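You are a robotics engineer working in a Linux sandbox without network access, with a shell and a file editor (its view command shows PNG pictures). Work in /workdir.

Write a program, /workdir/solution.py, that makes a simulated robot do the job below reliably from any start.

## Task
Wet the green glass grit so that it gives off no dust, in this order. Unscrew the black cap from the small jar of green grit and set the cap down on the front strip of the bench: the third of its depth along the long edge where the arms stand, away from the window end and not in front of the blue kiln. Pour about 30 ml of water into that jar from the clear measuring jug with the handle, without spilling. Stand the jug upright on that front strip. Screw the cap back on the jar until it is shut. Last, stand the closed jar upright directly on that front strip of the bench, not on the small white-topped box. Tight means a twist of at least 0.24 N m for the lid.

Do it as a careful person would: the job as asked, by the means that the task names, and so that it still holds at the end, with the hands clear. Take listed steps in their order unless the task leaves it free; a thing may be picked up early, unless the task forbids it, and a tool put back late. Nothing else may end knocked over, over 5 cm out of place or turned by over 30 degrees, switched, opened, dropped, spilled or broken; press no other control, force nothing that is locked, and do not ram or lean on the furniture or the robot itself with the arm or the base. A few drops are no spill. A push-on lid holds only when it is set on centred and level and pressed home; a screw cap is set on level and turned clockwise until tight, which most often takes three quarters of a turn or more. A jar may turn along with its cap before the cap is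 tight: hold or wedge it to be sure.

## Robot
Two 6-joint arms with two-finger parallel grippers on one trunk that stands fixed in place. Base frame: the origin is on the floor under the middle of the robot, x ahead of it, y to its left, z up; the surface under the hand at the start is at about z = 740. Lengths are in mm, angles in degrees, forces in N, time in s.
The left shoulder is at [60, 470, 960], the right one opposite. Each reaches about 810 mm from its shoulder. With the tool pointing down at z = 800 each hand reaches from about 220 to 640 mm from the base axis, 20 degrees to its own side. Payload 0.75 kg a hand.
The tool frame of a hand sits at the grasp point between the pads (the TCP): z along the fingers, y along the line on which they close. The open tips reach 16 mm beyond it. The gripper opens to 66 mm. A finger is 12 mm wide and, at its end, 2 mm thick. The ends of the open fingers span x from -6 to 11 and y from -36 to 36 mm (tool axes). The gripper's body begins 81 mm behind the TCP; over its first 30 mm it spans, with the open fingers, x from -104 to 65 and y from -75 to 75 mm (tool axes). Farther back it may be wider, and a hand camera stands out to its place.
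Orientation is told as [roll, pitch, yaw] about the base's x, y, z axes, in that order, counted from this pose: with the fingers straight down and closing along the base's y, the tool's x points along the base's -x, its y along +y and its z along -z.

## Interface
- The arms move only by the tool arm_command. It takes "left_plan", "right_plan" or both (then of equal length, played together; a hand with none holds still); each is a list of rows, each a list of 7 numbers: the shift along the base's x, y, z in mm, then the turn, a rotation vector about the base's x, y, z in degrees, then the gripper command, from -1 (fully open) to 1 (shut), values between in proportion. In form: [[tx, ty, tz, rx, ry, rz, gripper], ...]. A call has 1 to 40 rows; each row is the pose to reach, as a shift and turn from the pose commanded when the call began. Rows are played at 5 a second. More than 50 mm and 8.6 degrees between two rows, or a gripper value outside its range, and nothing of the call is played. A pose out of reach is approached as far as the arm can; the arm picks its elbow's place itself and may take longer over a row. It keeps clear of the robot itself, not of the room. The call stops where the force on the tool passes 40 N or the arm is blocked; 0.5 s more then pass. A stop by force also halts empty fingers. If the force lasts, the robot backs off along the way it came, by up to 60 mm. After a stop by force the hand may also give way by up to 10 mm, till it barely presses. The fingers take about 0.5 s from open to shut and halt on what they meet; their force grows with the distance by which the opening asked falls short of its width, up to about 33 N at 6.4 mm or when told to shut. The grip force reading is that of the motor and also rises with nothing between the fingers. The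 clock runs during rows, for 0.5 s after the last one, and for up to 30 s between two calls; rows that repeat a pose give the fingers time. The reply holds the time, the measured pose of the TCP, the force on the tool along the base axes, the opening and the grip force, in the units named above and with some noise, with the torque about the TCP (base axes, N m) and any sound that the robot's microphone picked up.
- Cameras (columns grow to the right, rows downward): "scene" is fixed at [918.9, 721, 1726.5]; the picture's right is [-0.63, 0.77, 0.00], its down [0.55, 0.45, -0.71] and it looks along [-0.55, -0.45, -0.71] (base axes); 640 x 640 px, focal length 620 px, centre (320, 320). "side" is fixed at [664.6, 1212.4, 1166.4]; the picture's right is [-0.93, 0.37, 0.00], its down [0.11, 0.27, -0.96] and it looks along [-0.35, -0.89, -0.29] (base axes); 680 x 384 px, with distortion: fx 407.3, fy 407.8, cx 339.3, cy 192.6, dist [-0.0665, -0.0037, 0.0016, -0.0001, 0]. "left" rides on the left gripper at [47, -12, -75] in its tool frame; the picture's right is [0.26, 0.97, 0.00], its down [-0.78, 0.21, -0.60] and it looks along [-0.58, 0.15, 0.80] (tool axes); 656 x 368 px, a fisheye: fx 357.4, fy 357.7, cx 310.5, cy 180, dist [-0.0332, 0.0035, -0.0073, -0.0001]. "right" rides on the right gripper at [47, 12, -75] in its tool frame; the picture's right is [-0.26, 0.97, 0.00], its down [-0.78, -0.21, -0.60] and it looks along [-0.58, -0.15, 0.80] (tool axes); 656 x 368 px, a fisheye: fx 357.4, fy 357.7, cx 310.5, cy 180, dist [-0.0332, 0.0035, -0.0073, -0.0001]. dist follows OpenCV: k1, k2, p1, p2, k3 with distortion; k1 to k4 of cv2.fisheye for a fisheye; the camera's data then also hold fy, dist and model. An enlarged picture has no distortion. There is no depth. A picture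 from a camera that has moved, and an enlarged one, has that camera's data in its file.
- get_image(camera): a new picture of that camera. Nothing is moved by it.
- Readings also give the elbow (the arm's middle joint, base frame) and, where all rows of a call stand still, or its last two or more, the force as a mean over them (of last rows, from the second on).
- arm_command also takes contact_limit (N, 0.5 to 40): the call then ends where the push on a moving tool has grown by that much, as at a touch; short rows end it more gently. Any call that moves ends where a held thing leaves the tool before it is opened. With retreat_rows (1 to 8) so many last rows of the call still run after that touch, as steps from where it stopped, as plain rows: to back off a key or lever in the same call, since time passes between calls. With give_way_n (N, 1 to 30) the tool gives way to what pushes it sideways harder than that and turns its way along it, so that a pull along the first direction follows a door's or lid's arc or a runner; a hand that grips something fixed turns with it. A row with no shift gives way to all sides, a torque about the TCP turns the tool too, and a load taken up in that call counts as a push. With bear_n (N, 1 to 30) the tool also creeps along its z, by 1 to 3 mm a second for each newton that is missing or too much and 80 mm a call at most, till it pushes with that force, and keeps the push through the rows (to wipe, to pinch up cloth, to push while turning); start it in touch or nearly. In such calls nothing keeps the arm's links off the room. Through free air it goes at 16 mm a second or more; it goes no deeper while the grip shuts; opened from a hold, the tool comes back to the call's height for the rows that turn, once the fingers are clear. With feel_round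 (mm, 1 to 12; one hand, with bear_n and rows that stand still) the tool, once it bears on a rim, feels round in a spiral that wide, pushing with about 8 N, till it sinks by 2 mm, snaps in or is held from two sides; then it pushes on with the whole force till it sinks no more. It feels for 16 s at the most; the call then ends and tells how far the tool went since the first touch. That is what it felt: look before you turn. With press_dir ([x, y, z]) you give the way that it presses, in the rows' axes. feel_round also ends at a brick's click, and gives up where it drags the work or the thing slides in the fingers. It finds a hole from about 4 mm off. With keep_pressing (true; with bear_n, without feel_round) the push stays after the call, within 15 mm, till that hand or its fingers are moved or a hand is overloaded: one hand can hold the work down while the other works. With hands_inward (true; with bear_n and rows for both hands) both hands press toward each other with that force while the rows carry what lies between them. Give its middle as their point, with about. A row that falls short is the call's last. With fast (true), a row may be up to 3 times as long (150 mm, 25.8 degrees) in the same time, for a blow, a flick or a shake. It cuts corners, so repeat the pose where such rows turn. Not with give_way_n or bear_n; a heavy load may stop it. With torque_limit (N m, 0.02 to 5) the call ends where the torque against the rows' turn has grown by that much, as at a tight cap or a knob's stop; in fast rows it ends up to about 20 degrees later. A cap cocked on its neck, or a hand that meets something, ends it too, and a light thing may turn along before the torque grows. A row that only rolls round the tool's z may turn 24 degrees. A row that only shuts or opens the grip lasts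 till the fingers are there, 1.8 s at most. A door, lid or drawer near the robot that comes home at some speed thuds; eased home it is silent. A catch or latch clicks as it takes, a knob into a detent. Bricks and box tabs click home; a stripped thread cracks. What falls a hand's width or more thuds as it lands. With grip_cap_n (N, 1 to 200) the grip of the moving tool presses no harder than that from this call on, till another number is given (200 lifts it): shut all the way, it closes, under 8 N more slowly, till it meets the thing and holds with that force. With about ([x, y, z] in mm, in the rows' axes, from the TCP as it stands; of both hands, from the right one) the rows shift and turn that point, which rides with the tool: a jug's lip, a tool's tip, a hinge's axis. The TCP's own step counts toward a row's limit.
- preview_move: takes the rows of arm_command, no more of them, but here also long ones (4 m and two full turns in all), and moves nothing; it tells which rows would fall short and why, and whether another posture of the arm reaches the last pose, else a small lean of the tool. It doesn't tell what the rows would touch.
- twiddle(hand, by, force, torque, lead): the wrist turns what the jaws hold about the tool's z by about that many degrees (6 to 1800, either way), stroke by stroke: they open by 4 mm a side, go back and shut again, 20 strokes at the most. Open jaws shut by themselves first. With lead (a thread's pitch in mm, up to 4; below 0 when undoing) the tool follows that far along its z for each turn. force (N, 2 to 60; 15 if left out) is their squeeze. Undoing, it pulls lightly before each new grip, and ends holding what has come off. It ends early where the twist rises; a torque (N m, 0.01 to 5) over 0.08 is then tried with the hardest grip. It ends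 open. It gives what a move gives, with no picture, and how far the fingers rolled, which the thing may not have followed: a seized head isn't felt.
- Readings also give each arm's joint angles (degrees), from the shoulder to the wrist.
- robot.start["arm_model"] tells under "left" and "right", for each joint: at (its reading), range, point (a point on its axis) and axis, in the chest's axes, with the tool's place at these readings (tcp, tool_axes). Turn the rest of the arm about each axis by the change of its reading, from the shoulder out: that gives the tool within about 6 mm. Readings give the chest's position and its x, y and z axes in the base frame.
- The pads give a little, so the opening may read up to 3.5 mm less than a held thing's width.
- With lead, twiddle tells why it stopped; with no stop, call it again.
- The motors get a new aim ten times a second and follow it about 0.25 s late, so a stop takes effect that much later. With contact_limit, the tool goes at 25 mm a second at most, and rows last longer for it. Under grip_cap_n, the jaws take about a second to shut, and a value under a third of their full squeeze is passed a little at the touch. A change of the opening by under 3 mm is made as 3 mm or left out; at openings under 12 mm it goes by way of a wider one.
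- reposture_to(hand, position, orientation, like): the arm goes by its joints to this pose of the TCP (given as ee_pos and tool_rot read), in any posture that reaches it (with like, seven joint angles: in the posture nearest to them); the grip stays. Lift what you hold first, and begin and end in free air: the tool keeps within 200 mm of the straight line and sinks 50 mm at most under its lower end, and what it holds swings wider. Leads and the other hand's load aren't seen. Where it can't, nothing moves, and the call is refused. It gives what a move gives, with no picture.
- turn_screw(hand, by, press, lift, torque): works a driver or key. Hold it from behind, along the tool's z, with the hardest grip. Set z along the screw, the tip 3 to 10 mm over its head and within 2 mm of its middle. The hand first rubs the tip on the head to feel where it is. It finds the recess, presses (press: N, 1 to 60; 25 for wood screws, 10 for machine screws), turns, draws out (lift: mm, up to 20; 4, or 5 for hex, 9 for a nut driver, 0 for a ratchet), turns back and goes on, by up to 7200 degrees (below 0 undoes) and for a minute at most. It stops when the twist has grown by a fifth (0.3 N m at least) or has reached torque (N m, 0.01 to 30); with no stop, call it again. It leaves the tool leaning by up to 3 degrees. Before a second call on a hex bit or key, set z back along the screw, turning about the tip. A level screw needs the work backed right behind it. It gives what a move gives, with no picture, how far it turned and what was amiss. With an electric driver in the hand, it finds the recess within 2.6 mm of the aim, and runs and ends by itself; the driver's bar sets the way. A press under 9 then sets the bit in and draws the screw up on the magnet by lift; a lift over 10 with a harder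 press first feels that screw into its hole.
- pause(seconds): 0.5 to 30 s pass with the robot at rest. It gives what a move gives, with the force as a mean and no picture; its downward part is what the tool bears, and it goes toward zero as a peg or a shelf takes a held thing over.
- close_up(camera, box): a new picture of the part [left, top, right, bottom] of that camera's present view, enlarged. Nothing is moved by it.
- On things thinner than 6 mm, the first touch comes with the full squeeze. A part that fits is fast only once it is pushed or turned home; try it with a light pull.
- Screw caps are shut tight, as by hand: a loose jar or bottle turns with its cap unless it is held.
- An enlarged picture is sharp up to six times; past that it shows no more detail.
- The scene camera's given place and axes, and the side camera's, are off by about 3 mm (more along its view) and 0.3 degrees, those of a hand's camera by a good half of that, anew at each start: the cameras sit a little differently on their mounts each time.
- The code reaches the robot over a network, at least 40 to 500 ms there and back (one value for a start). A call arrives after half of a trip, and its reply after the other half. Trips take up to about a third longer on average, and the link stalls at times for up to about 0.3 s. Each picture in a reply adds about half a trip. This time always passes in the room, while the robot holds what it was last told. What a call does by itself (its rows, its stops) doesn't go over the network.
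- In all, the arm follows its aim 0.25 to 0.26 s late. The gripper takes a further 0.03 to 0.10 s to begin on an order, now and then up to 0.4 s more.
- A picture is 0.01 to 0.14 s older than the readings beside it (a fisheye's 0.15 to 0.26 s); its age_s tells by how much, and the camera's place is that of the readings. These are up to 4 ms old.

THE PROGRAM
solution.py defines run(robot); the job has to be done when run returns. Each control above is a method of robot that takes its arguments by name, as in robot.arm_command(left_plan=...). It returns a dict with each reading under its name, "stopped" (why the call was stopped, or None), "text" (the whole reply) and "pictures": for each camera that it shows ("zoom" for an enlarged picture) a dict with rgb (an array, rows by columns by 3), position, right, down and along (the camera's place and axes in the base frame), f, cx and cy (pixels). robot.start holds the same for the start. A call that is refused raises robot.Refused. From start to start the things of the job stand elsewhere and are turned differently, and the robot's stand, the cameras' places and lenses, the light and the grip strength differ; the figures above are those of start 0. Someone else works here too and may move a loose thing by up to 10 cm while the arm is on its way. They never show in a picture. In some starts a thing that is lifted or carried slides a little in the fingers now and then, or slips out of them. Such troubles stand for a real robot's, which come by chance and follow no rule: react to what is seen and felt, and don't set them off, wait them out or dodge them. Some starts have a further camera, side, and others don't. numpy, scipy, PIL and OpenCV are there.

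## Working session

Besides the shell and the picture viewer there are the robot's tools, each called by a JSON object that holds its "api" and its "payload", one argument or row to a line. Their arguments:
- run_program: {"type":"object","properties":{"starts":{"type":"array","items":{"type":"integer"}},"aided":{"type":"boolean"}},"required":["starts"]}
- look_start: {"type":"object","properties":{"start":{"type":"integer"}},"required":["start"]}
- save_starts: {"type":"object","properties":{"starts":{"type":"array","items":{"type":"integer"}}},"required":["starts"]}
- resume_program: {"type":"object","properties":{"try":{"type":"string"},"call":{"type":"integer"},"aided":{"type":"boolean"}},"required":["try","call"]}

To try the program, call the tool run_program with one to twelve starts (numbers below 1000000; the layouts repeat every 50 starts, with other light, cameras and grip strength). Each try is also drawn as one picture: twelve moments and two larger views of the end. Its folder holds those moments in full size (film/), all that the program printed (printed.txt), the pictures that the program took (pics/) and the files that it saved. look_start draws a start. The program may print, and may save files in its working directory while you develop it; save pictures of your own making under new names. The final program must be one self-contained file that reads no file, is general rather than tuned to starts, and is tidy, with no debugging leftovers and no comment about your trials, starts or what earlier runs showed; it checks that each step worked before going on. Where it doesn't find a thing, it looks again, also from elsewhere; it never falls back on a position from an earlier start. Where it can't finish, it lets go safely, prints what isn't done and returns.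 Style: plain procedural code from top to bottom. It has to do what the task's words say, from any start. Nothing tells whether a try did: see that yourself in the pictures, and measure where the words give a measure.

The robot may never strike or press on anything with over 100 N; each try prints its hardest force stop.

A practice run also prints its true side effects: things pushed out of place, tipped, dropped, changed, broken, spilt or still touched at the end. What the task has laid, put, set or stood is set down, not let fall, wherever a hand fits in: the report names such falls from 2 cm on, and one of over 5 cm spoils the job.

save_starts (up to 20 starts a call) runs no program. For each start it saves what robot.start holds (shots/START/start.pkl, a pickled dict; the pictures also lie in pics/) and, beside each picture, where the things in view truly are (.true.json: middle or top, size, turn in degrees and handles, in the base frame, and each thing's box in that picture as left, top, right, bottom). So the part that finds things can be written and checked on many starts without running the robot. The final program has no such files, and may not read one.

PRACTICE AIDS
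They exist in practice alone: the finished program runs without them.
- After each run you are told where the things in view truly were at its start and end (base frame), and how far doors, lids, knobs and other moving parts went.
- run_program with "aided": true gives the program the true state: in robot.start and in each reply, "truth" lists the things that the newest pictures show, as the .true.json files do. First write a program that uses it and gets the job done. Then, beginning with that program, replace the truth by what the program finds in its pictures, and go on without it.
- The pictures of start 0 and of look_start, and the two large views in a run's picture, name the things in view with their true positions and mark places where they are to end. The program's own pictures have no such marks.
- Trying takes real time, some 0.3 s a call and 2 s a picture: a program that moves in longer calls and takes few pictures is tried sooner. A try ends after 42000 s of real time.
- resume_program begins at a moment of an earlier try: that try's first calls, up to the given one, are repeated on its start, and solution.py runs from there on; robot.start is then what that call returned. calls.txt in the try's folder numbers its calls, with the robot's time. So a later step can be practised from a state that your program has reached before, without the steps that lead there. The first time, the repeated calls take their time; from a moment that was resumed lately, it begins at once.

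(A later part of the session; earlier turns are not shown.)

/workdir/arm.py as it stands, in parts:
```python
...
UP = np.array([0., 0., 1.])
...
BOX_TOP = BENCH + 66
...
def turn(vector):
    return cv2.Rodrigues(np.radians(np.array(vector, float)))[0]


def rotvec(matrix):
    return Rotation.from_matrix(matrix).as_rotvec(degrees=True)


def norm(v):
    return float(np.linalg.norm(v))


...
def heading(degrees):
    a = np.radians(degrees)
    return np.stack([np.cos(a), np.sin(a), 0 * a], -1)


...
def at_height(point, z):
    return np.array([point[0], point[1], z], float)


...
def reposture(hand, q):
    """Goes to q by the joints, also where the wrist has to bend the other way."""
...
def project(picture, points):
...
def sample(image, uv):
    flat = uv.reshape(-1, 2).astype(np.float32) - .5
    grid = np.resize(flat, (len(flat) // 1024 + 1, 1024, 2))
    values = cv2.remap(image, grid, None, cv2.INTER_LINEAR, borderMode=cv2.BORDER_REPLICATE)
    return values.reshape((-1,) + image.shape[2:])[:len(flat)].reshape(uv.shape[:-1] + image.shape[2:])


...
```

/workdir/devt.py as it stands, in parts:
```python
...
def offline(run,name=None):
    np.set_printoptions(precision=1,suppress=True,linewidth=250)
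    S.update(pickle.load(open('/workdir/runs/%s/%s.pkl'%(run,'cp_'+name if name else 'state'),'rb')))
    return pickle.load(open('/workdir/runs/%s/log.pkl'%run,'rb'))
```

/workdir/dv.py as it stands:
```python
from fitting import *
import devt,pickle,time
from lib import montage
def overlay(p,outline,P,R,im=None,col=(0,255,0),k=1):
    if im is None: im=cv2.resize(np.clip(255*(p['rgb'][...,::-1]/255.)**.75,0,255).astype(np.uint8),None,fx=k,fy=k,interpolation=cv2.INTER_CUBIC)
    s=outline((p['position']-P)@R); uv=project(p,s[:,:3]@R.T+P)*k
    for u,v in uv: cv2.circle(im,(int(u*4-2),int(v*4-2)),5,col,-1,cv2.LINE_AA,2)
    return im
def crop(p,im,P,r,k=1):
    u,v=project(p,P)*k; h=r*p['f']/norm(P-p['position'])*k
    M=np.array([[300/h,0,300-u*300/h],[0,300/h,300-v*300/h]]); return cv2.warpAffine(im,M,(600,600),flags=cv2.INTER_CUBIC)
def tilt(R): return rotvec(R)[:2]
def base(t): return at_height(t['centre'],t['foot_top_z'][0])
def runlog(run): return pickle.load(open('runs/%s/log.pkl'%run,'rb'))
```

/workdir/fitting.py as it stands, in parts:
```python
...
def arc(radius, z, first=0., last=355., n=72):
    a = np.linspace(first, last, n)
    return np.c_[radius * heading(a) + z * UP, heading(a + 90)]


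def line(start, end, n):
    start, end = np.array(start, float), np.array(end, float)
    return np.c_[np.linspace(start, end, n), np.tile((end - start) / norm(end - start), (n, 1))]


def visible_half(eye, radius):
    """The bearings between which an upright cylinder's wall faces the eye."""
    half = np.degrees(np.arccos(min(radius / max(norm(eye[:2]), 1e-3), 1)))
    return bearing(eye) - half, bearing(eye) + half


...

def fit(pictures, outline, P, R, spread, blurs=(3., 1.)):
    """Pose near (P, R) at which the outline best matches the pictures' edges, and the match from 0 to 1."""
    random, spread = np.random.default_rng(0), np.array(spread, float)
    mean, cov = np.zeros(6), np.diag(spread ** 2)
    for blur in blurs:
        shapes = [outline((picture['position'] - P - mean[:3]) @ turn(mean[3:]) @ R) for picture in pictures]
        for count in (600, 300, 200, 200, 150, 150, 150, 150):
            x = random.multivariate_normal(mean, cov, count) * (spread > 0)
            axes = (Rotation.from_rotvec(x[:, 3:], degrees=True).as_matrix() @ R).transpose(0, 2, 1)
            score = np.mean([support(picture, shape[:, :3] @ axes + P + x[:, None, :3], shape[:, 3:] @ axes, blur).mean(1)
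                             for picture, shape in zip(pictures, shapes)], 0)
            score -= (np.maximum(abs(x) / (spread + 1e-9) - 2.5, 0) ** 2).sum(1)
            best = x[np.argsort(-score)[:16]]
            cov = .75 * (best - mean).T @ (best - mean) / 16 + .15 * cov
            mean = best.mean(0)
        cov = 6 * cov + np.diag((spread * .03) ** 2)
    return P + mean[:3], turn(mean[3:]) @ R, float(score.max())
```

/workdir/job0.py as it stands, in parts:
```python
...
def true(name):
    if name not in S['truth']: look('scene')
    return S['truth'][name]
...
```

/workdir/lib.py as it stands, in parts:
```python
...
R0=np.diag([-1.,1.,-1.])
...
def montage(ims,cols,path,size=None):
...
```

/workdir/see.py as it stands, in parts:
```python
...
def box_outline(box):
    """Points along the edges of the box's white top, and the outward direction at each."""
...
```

```bash
cd /workdir && grep -n -A1 ' r roll<open\| r fingers<take_cap\| r move<set_down' runs/016_start0/out.txt | cut -c1-220 | head -30; head -22 runs/024_start0/out.txt | cut -c1-170; head -5 runs/016_start0/calls.txt | cut -c1-200
```

```text
47: 65  72.2 r fingers<take_cap       [ 380.7 -101.   885.4] q [ 48.8  31.5  78.3  -0.8  71.  154.2] F [0.4, -0.4, 6.7] [-0.33, 0.42, 0.01] o 42.3
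48-         true  jar [382, -101, 843, -90, 0]
49: 68  75.4 r roll<open_jar          [ 381.1 -100.7  885.5] q [ 48.7  31.6  78.1  -0.7  71.2 139.8] F [-6.7, -7.6, 3.9] [0.11, -0.01, -0.42] o 42.3
50-         true  lid [382, -101, 876, -76, 0]
51: 69  80.5 r roll<open_jar          [ 378.2 -100.9  888.1] q [ 49.   32.1  76.9  -0.7  72.7 -32.7] F [-5.1, -3.7, -4.0] [0.39, -0.22, -0.15] o 42.3
52-         true  jar [379, -103, 843, -91, 1]  lid [380, -103, 878, 97, 1]
53: 70  84.5 r roll<open_jar          [ 380.6 -100.4  889.1] q [  49.1   31.5   77.6   -1.2   71.9 -165.2] F [7.0, 8.5, -2.4] [-0.03, 0.03, -0.03] o 42.3
54-         true  jar [382, -101, 843, -90, 1]  lid [383, -101, 880, -130, 1]
--
61: 78  92.7 r move<set_down          [ 390.2 -264.   780.1] q [  32.2   27.   110.9   -1.6   43.  -169.9] F [2.9, 1.0, 5.3] [-0.2, 0.36, -0.03] o 42.3
62-         true  lid [391, -264, 770, -142, 1]
63: 79  95.2 r move<set_down          [ 388.5 -264.9  757.9] q [  32.2   30.2  111.    -1.6   40.4 -170.4] F [7.0, 3.9, -0.2] [0.1, -0.09, 0.04] o 42.3
64-   >> ["stopped in row 9 (right hand): the force on the tool changed by as much as was asked; the commanded pose now lies on the row's line, as far along as the tool got"]
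--
162:194 219.6 r fingers<take_cap       [ 387.9 -264.1  758.7] q [  32.4   29.3  112.1   -0.6   39.4 -170.5] F [8.6, 6.0, -2.0] [0.01, -0.13, 0.05] o 42.3
163-         true  lid [389, -262, 747, -142, 0]
204 229.0 l body<dev               [381.6 -99.4 844.3] q [ 64.1  46.4  87.3  33.2 -23.2 153.7] F [3.1, -3.7, -2.3] [0.15, 0.12, -0.17] o 49.7
         true  jar [384, -101, 843, -90, 0]  lid [386, -99, 899, -125, 0]  jug [434, 177, 812, 57, 0]  box [380, -100, 773, -90, 0]
cap [ 2.5 -0.8 19.2] [-2.  -0.6  0. ] 0.6200337863755034
207 232.5 r move<body              [ 381.6 -102.4  907.8] q [  49.5   30.    76.1   -2.    74.8 -144.6] F [2.7, 1.1, -2.5] [0.35, -0.2, 0.02] o 42.3
         true  lid [384, -101, 896, -150, 1]
   CAP by reading [ 1.8  0.1 82.6] by left [ 0.6 -0.5 84.7] 0.71 0.55 [384.0, -101.0, 896.0] 1 [383.0, -101.0, 843.0]
209 234.3 r move<body              [ 381.2 -102.3  902.2] q [  49.3   30.    77.2   -1.3   73.3 -144.7] F [1.1, 2.4, -0.2] [-0.12, 0.0, -0.02] o 42.3
         true  lid [384, -101, 890, -150, 0]
   CAP by reading [ 0.1 -0.2 79.2] by left [ 0.1 -0.3 79.6] 0.71 0.71 [384.0, -101.0, 890.0] 0 [383.0, -101.0, 843.0]
211 235.8 r centre<body            [ 381.3 -102.2  902.4] q [  49.3   30.    77.2   -1.3   73.3 -144.7] F [1.4, 2.4, -0.4] [-0.11, -0.02, -0.02] o 42.3
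212 237.1 r centre<body            [ 381.9 -101.2  902.4] q [  49.3   30.    77.2   -1.2   73.  -144.7] F [0.6, 0.8, -0.8] [0.01, -0.19, 0.03] o 42.3
213 238.3 r centre<body            [ 380.7 -101.8  902.3] q [  49.3   30.    77.2   -1.    73.3 -144.7] F [-5.5, -5.6, -3.1] [0.26, -0.33, -0.04] o 42.3
214 239.6 r centre<body            [ 381.7 -101.2  902.5] q [  49.2   30.    77.2   -1.1   73.  -144.8] F [1.6, 2.2, -1.2] [0.01, -0.14, 0.03] o 42.3
215 240.8 r centre<body            [ 381.1 -102.4  902.7] q [  49.2   30.    77.2   -1.2   73.4 -144.8] F [-2.6, -3.0, -2.5] [0.37, -0.23, -0.06] o 42.3
216 242.0 r centre<body            [ 381.8 -101.5  902.7] q [  49.2   30.    77.2   -1.2   73.1 -144.8] F [6.7, 7.5, 1.4] [-0.35, 0.26, 0.0] o 42.3
   centred [ 0.8  0.6 80.1]
217 244.5 r body<dev               [ 381.5 -101.8  897. ] q [  49.2   30.7   77.1   -1.2   73.2 -144.8] F [-8.3, -9.7, -1.1] [0.4, -0.22, 0.0] o 42.3
         true  lid [384, -101, 885, -150, 1]
   CAP by reading [ 0.3  0.1 74.3] by left [ 1.   0.5 74.9] 0.7 0.71 [384.0, -101.0, 885.0] 1 [383.0, -101.0, 843.0]
219 247.1 r move<shift             [ 380.2 -102.8  910. ] q [  49.3   30.7   74.5   -1.1   77.2 -144.8] F [-2.5, -3.5, -3.6] [0.14, -0.25, 0.03] o 42.3
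         true  lid [383, -102, 898, -150, 3]
220 249.1 r move<body              [ 381.8 -101.6  900.9] q [  49.3   30.5   76.7   -1.2   73.7 -144.8] F [9.8, 12.8, 1.7] [-0.37, 0.21, -0.01] o 42.3
1 0.1 s get_image
2 0.3 s close_up
3 2.8 s arm_command
4 3.4 s get_image
5 3.7 s get_image
```

```bash
cd /workdir
python3 - <<'EOF'
from dv import *
L=devt.offline('016_start0')
montage([L[i]['picture']['rgb'][...,::-1] for i in (7,9,11,20,48,56)],3,'view/a.png',640)
EOF
```

```text
(no output)
```

View /workdir/view/a.png

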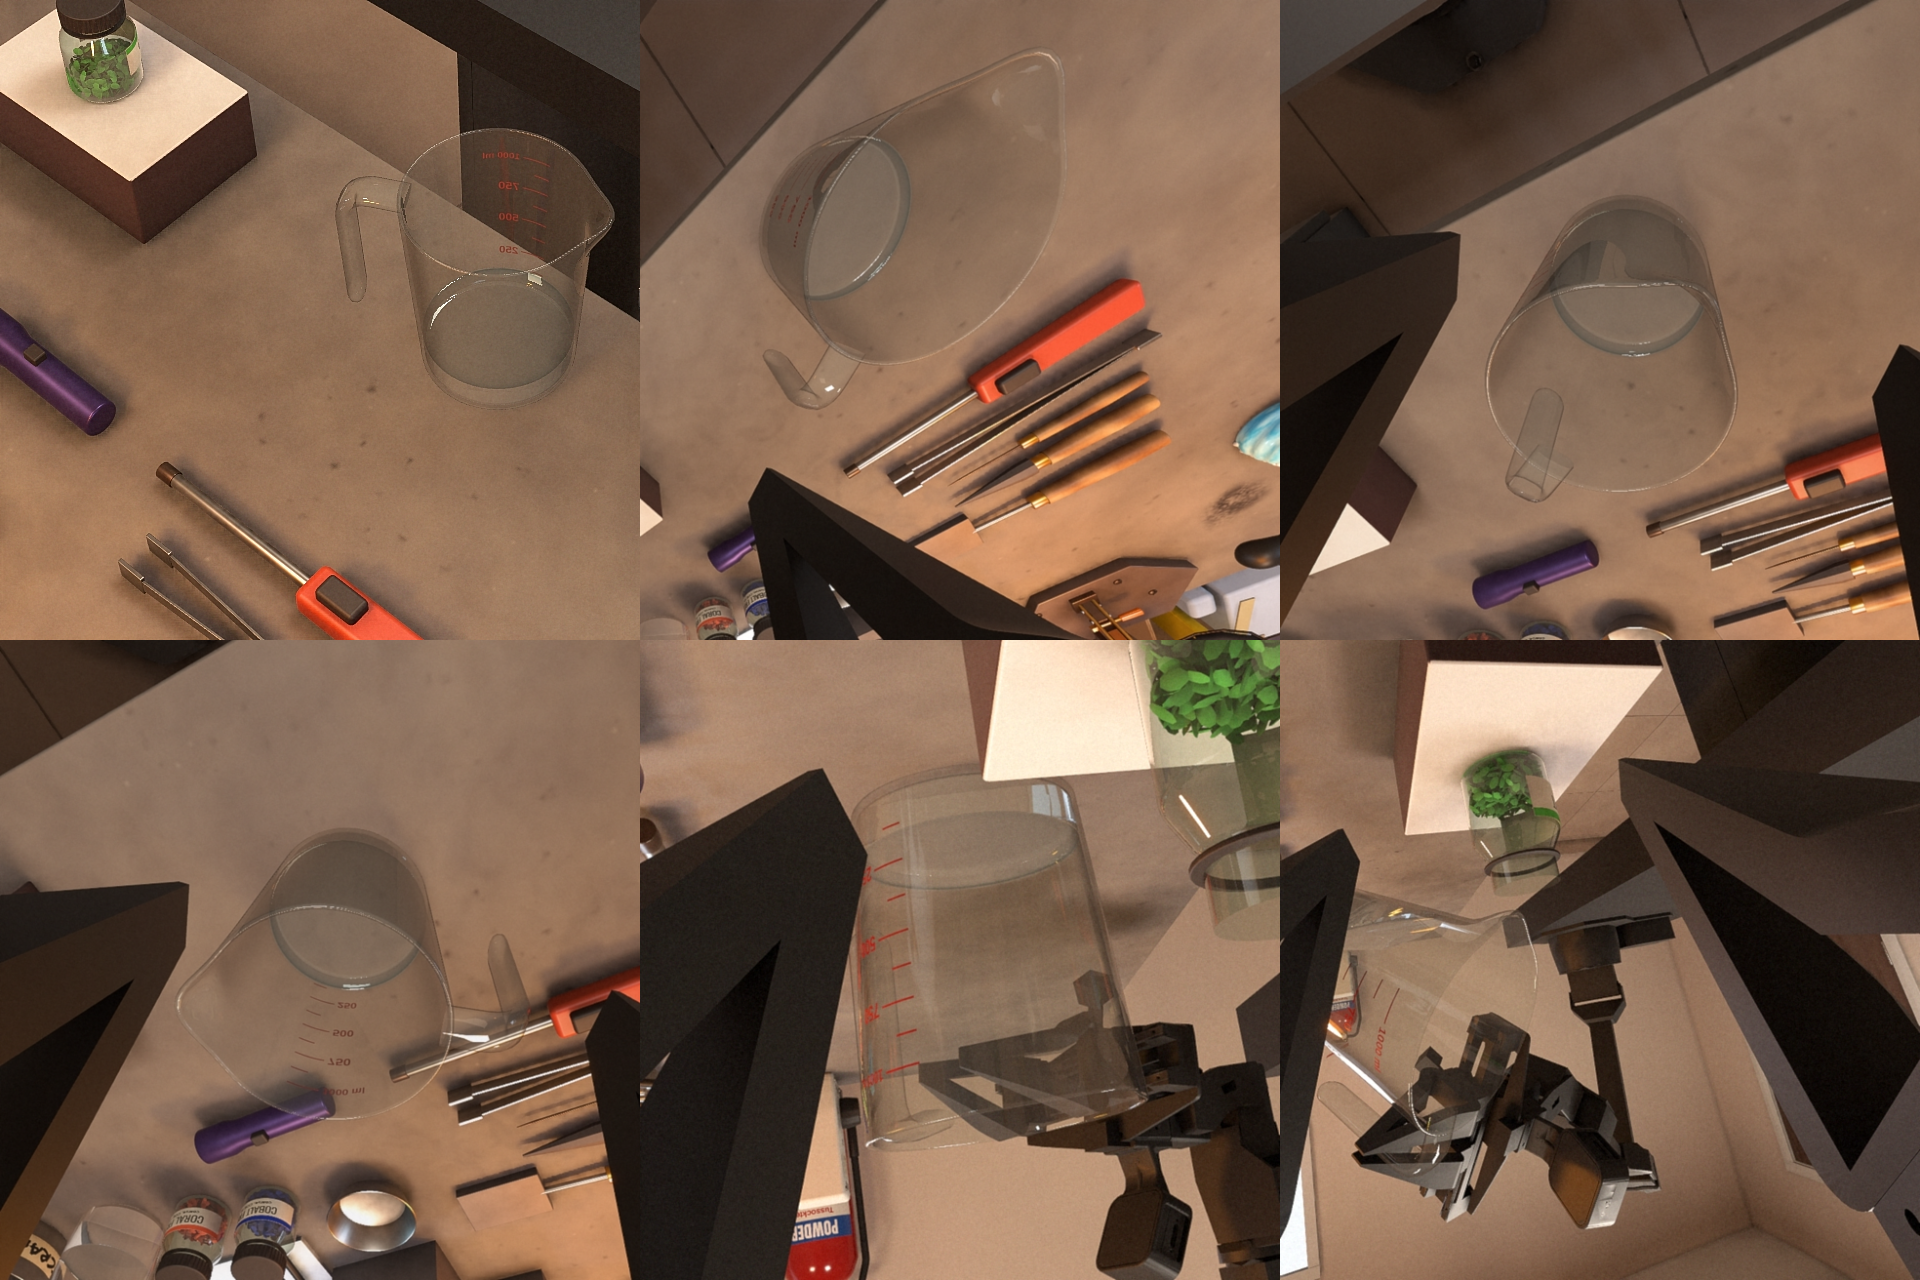

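```bash
cd /workdir && cat > t8.py <<'EOF'
from dv import *
import json
from see import *
def greenness(picture):
    r,g,b=np.moveaxis(picture['rgb'].astype(np.float32)+10,2,0)
    return np.clip(4*(g/np.maximum(r,b)-1.08),0,1)
def search_box(picture):
    grid = np.stack(np.meshgrid(np.arange(120, 680, 2.), np.arange(-480, 320, 2.), [BOX_TOP]), -1)[:, :, 0]
    white = np.log(sample(picture['rgb'].min(2).astype(np.float32), project(picture, grid)) + 20)
    green = cv2.dilate(cv2.blur(sample(greenness(picture), project(picture, grid + 15 * UP)), (15, 15)), np.ones((25, 25)))
    found = []
    for yaw in range(-90, 90, 5):
        points, outward = box_outline([0, 0, yaw])
        kernel = np.zeros((121, 121), np.float32)
        for side in (-1, 1):
            u, v = np.round((points + 5 * side * outward)[:, :2] / 2 + 60).astype(int).T
            kernel[v, u] = -side / len(points)
        score = cv2.filter2D(white, -1, kernel) * (.4 + np.minimum(2 * green, .6))
        found.append((score.max(), *grid.reshape(-1, 3)[score.argmax(), :2], yaw,green.ravel()[score.argmax()]))
    return max(found)
if __name__=='__main__':
  ims=[]
  for k in range(40):
    st=pickle.load(open(f'shots/{k}/start.pkl','rb')); p=st['pictures']['scene']
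    import glob
    T=json.load(open(glob.glob(f'shots/{k}/pics/*scene.true.json')[0])); T=T if isinstance(T,list) else T['things']
    b=[t for t in T if t['name']=='dark lens box']
    r=search_box(p); print(k,np.round(r,2),b[0]['centre'] if b else None,np.round(p['position']))
    ims.append(crop(p,p['rgb'][...,::-1],np.array([r[1],r[2]+150,790]),330))
  montage(ims,8,'view/a.png',240)
EOF
ls shots/0 shots/0/pics; python3 t8.py
```

```text
shots/0:
pics
start.pkl

shots/0/pics:
000_left.json
000_left.png
000_left.true.json
000_right.json
000_right.png
000_right.true.json
000_scene.json
000_scene.png
000_scene.true.json
000_side.json
000_side.png
000_side.true.json
0 [ 5.40e-01  3.70e+02 -1.02e+02  0.00e+00  7.00e-02] [380.0, -100.0, 773.0] [ 919.  721. 1726.]
1 [ 6.20e-01  4.32e+02 -1.56e+02  0.00e+00  1.30e-01] [430.0, -150.0, 773.0] [ 408. -502. 1848.]
2 [ 5.30e-01  3.68e+02 -1.58e+02  0.00e+00  7.00e-02] [380.0, -150.0, 773.0] [1571.  955. 2062.]
3 [ 7.30e-01  4.26e+02 -1.92e+02  0.00e+00  2.80e-01] [430.0, -200.0, 773.0] [  85.  830. 1730.]
4 [   1.12  426.   -196.      0.      0.48] [430.0, -200.0, 773.0] [-335. -528. 1504.]
5 [ 8.90e-01  3.24e+02 -1.52e+02  0.00e+00  2.50e-01] [330.0, -150.0, 773.0] [1085.  466. 1631.]
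6 [ 5.20e-01  3.78e+02 -1.54e+02  0.00e+00  3.00e-02] [380.0, -150.0, 773.0] [ 851.  484. 1871.]
7 [ 9.20e-01  4.22e+02 -9.20e+01  0.00e+00  3.60e-01] [430.0, -100.0, 773.0] [ -80. 1082. 2019.]
8 [ 8.20e-01  3.84e+02 -1.08e+02  0.00e+00  2.20e-01] [380.0, -100.0, 773.0] [ 506.  902. 1790.]
9 [ 6.30e-01  3.78e+02 -1.52e+02  0.00e+00  1.20e-01] [380.0, -150.0, 773.0] [ 682.  807. 1769.]
10 [ 5.4e-01  3.8e+02 -1.0e+02  0.0e+00  6.0e-02] [380.0, -100.0, 773.0] [ 916.  627. 1786.]
11 [ 8.70e-01  3.78e+02 -2.14e+02  0.00e+00  2.10e-01] [380.0, -200.0, 773.0] [1548.  372. 1683.]
12 [ 8.40e-01  3.72e+02 -1.02e+02  0.00e+00  2.40e-01] [380.0, -100.0, 773.0] [ 136.  862. 1821.]
13 [ 6.00e-01  3.20e+02 -1.02e+02  0.00e+00  1.00e-01] [330.0, -100.0, 773.0] [1092.  830. 1980.]
14 [ 8.60e-01  3.76e+02 -1.44e+02  0.00e+00  2.10e-01] [380.0, -150.0, 773.0] [ 654.  947. 1640.]
15 [   0.91  378.   -150.      0.      0.45] [380.0, -150.0, 773.0] [1402.  278. 1923.]
16 [ 6.80e-01  3.90e+02 -1.08e+02  0.00e+00  1.20e-01] [380.0, -100.0, 773.0] [1540.  -54. 1703.]
17 [ 6.40e-01  3.36e+02 -1.08e+02  0.00e+00  1.30e-01] [330.0, -100.0, 773.0] [1433.  296. 1824.]
18 [ 5.20e-01  3.90e+02 -1.56e+02  0.00e+00  8.00e-02] [380.0, -150.0, 773.0] [1189.  261. 1629.]
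19 [ 5.20e-01  3.72e+02 -1.50e+02  0.00e+00  8.00e-02] [380.0, -150.0, 773.0] [ 858.  695. 1754.]
20 [ 6.40e-01  3.82e+02 -1.90e+02  0.00e+00  1.60e-01] [380.0, -200.0, 773.0] [ 539. 1004. 1542.]
21 [ 9.90e-01  4.26e+02 -1.44e+02  0.00e+00  3.80e-01] [430.0, -150.0, 773.0] [ 184.  846. 1793.]
22 [ 5.20e-01  4.34e+02 -1.50e+02  0.00e+00  8.00e-02] [430.0, -150.0, 773.0] [1084.  354. 1779.]
23 [ 8.70e-01  3.78e+02 -1.50e+02  0.00e+00  1.90e-01] [380.0, -150.0, 773.0] [ 748. -565. 1681.]
24 [ 6.30e-01  3.24e+02 -1.56e+02  0.00e+00  1.10e-01] [330.0, -150.0, 773.0] [1465.  826. 2206.]
25 [ 4.60e-01  4.24e+02 -2.00e+02  0.00e+00  4.00e-02] [430.0, -200.0, 773.0] [ 974.  592. 1742.]
26 [   1.02  330.   -146.      0.      0.34] [330.0, -150.0, 773.0] [1387. -200. 1819.]
27 [ 9.70e-01  3.84e+02 -1.54e+02  0.00e+00  3.20e-01] [380.0, -150.0, 773.0] [1141.  480. 1616.]
28 [ 9.00e-01  3.90e+02 -2.08e+02  0.00e+00  2.60e-01] [380.0, -200.0, 773.0] [ 240.  872. 1739.]
29 [ 7.00e-01  3.42e+02 -1.90e+02  0.00e+00  2.10e-01] [330.0, -200.0, 773.0] [ 347.  831. 1781.]
30 [ 9.00e-01  4.18e+02 -1.46e+02  0.00e+00  2.00e-01] [430.0, -150.0, 773.0] [1354.  692. 1880.]
31 [ 6.40e-01  3.28e+02 -2.04e+02  0.00e+00  1.20e-01] [330.0, -200.0, 773.0] [ 765.  770. 1683.]
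32 [   1.04  430.   -144.      0.      0.45] [430.0, -150.0, 773.0] [-309. -490. 1529.]
33 [   0.92  340.   -146.      0.      0.45] [330.0, -150.0, 773.0] [ 761.  721. 1767.]
34 [ 9.20e-01  3.80e+02 -1.54e+02  0.00e+00  2.70e-01] [380.0, -150.0, 773.0] [1745.  457. 2106.]
35 [ 8.90e-01  3.84e+02 -2.00e+02  0.00e+00  2.30e-01] [380.0, -200.0, 773.0] [ 493.  779. 1812.]
36 [ 8.20e-01  3.28e+02 -1.48e+02  0.00e+00  2.20e-01] [330.0, -150.0, 773.0] [1011.  624. 1624.]
37 [ 5.50e-01  4.34e+02 -1.36e+02  0.00e+00  9.00e-02] [430.0, -150.0, 773.0] [ 807.  955. 1566.]
38 [ 5.80e-01  3.74e+02 -9.60e+01  0.00e+00  9.00e-02] [380.0, -100.0, 773.0] [ 519. -502. 1786.]
39 [ 8.80e-01  4.26e+02 -1.42e+02  0.00e+00  2.30e-01] [430.0, -150.0, 773.0] [1013.  702. 1665.]
```

View /workdir/view/a.png

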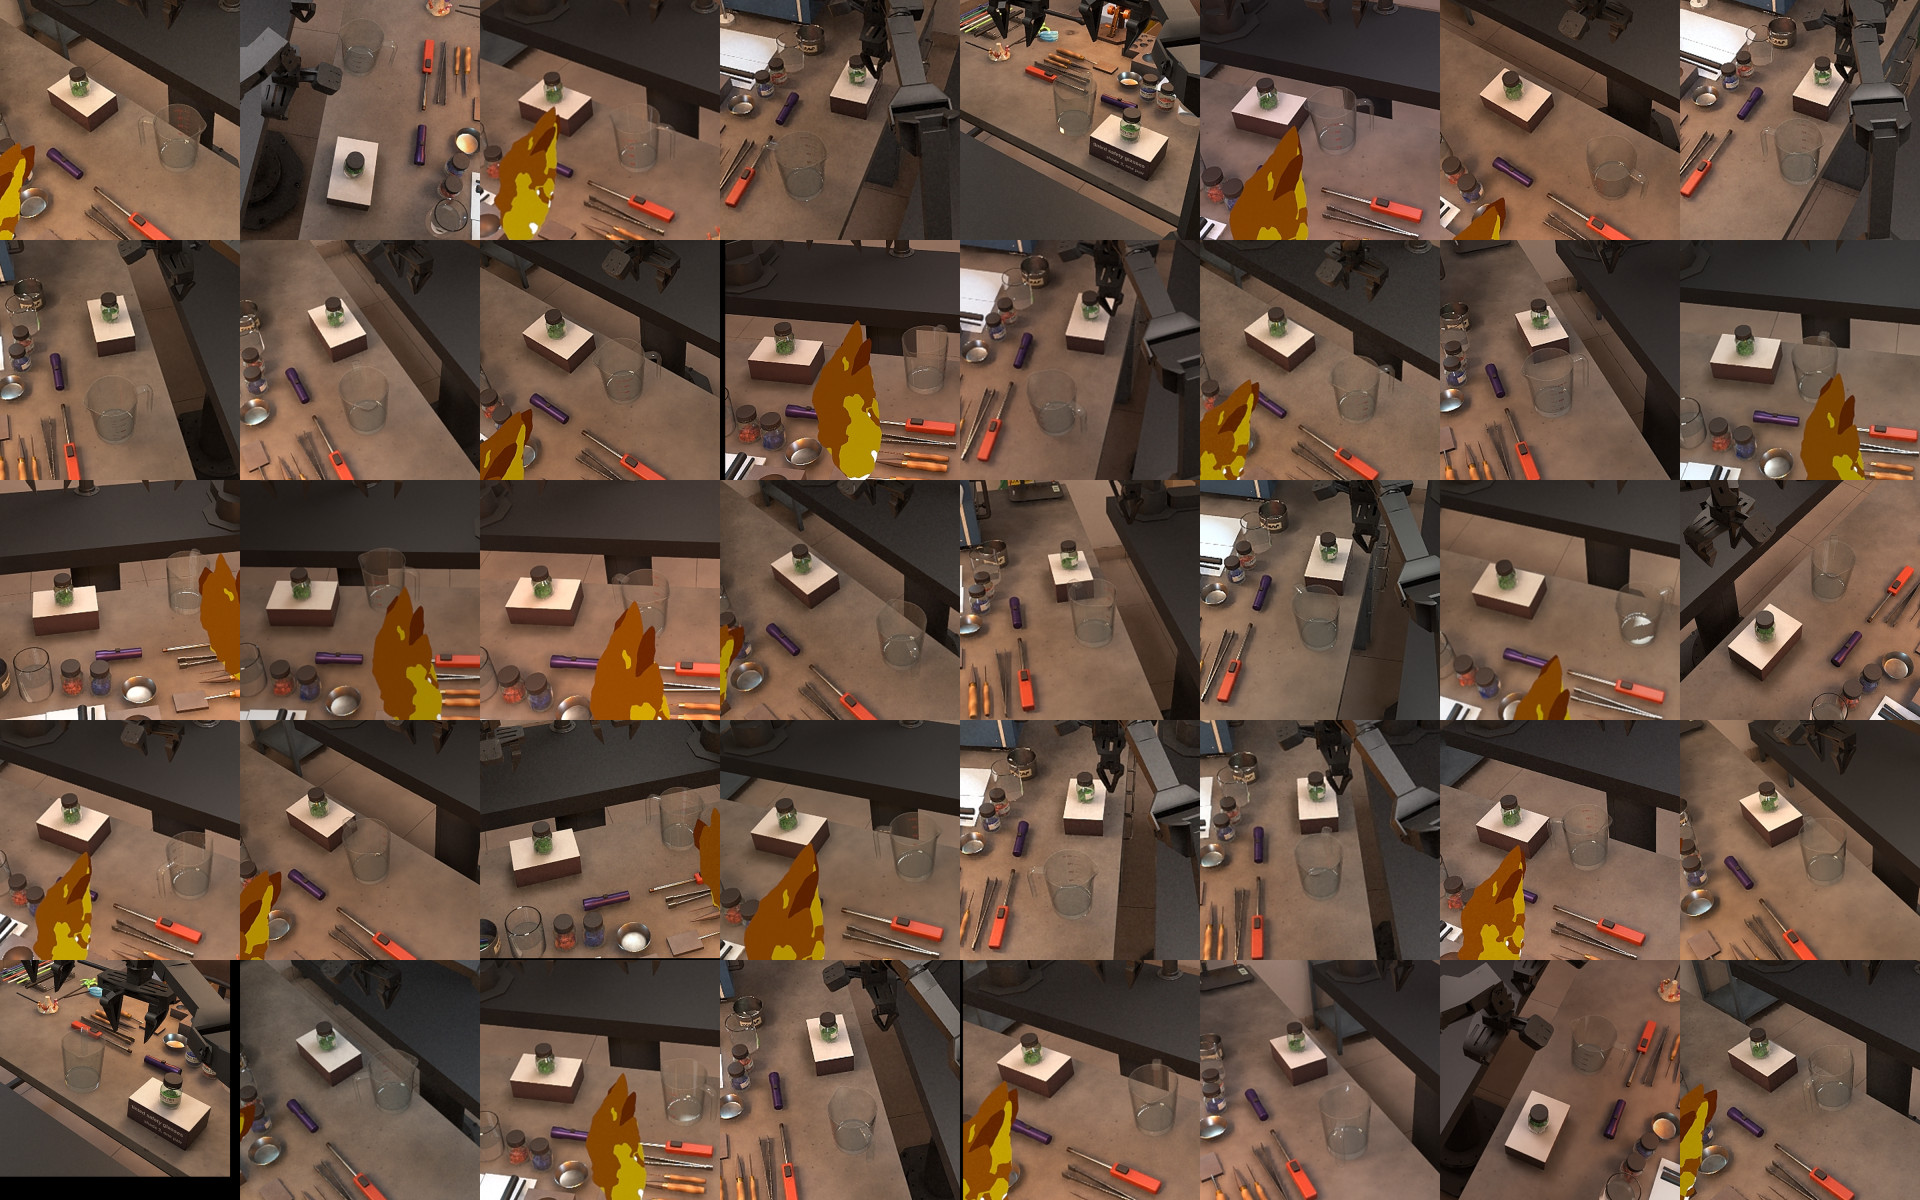

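```bash
cd /workdir && python3 - <<'EOF'
s=open('fitting.py').read()
s=s.replace("""def fit(pictures""",'''def curve(points):
    tangents = np.gradient(points, axis=0)
    return np.c_[points, tangents / np.linalg.norm(tangents, axis=1)[:, None]]


def jug_wall(z):
    return 50.3 + z * 9.7 / 145


def jug_body_outline(eye):
    """The jug's rim, sides and foot, as they look however it is turned."""
    sides = []
    for k in (0, 1):
        foot, top = (jug_wall(z) * heading(visible_half(eye, 50.3 + 9.7 / 145 * eye[2])[k]) + z * UP for z in (8, 130))
        sides.append(line(foot, top, 16))
    return np.concatenate([arc(59.3, 144.3, n=60), arc(49.8, 1, *visible_half(eye, 50), 14)] + sides)


def jug_outline(eye):
    """The jug in its own frame: z up from the foot, x toward the handle."""
    phi = np.r_[np.arange(-180, -40, 7.), np.arange(-40, 40, 3.), np.arange(40, 180, 7.)]
    rim = curve((59.3 + 11.7 * np.exp(-(phi / 16.5) ** 2))[:, None] * heading(180 + phi) + 144.3 * UP)
    marks = [arc(jug_wall(z), z, -110, -104, 3) for z in (120.5, 107.3, 94, 80, 65.7, 50.7)]
    spine = np.r_[line([95, 0, 34], [95, 0, 116], 16), line([66, 0, 131.5], [84, 0, 131.5], 4)]
    across = np.cross(spine[:, 3:], spine[:, :3] - eye) * [5.5, 11, 5.5]
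    across = np.c_[across / np.linalg.norm(across, axis=1)[:, None] * [5.5, 11, 5.5], 0 * across]
    return np.concatenate([rim, jug_body_outline(eye)[60:], spine + across, spine - across] + marks)


def fit(pictures''')
open('fitting.py','w').write(s)
EOF
cat > t6.py <<'EOF'
from dv import *
L=devt.offline('016_start0'); ims=[]
def true_jug(t):
    return at_height(t['centre'],740)-14*heading(t['yaw']),turn([0,0,t['yaw']])
for i in (7,10,11,12,20,22,46,49,79):
    e=L[i]; p=e['picture']; P0,R0=true_jug(e['truth']['measuring jug'])
    t0=time.time(); P,R,s=fit([p],jug_outline,P0,R0,[5,5,2,0,0,3]); t0=time.time()-t0
    print(i,e['camera'],P-P0,rotvec(R@R0.T),round(s,2),round(t0,2))
    im=overlay(p,jug_outline,P,R,k=2)
    ims.append(im if e['camera']=='left' and i!=10 else crop(p,im,P+70*UP,125,2))
montage([ims[k] for k in (0,1,2,4,5,8,3,6,7)],3,'view/a.png',640)
EOF
python3 t6.py
```

```text
7 scene_zoom [-4.9  2.5  4.6] [ 0.   0.  -0.6] 0.57 0.2
10 left [ 0.9 -0.3 -3.5] [0.  0.  0.1] 0.49 0.13
11 left_zoom [ 0.1  0.6 -0.7] [0.  0.  0.5] 0.64 0.17
12 left [-1.4 -2.6  0.2] [ 0.   0.  -0.1] 0.24 0.13
20 left_zoom [ 0.1 -1.3  1.8] [0.  0.  0.3] 0.68 0.14
22 scene_zoom [-3.4  2.2  5. ] [ 0.   0.  -0.3] 0.63 0.16
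46 left [-5.6  2.4  3.1] [ 0.   0.  -7.4] 0.1 0.14
49 left [ 0.  -1.2  0.9] [ 0.   0.  -1.8] 0.12 0.14
79 scene_zoom [-3.6  2.5  5. ] [ 0.   0.  -0.6] 0.45 0.16
```

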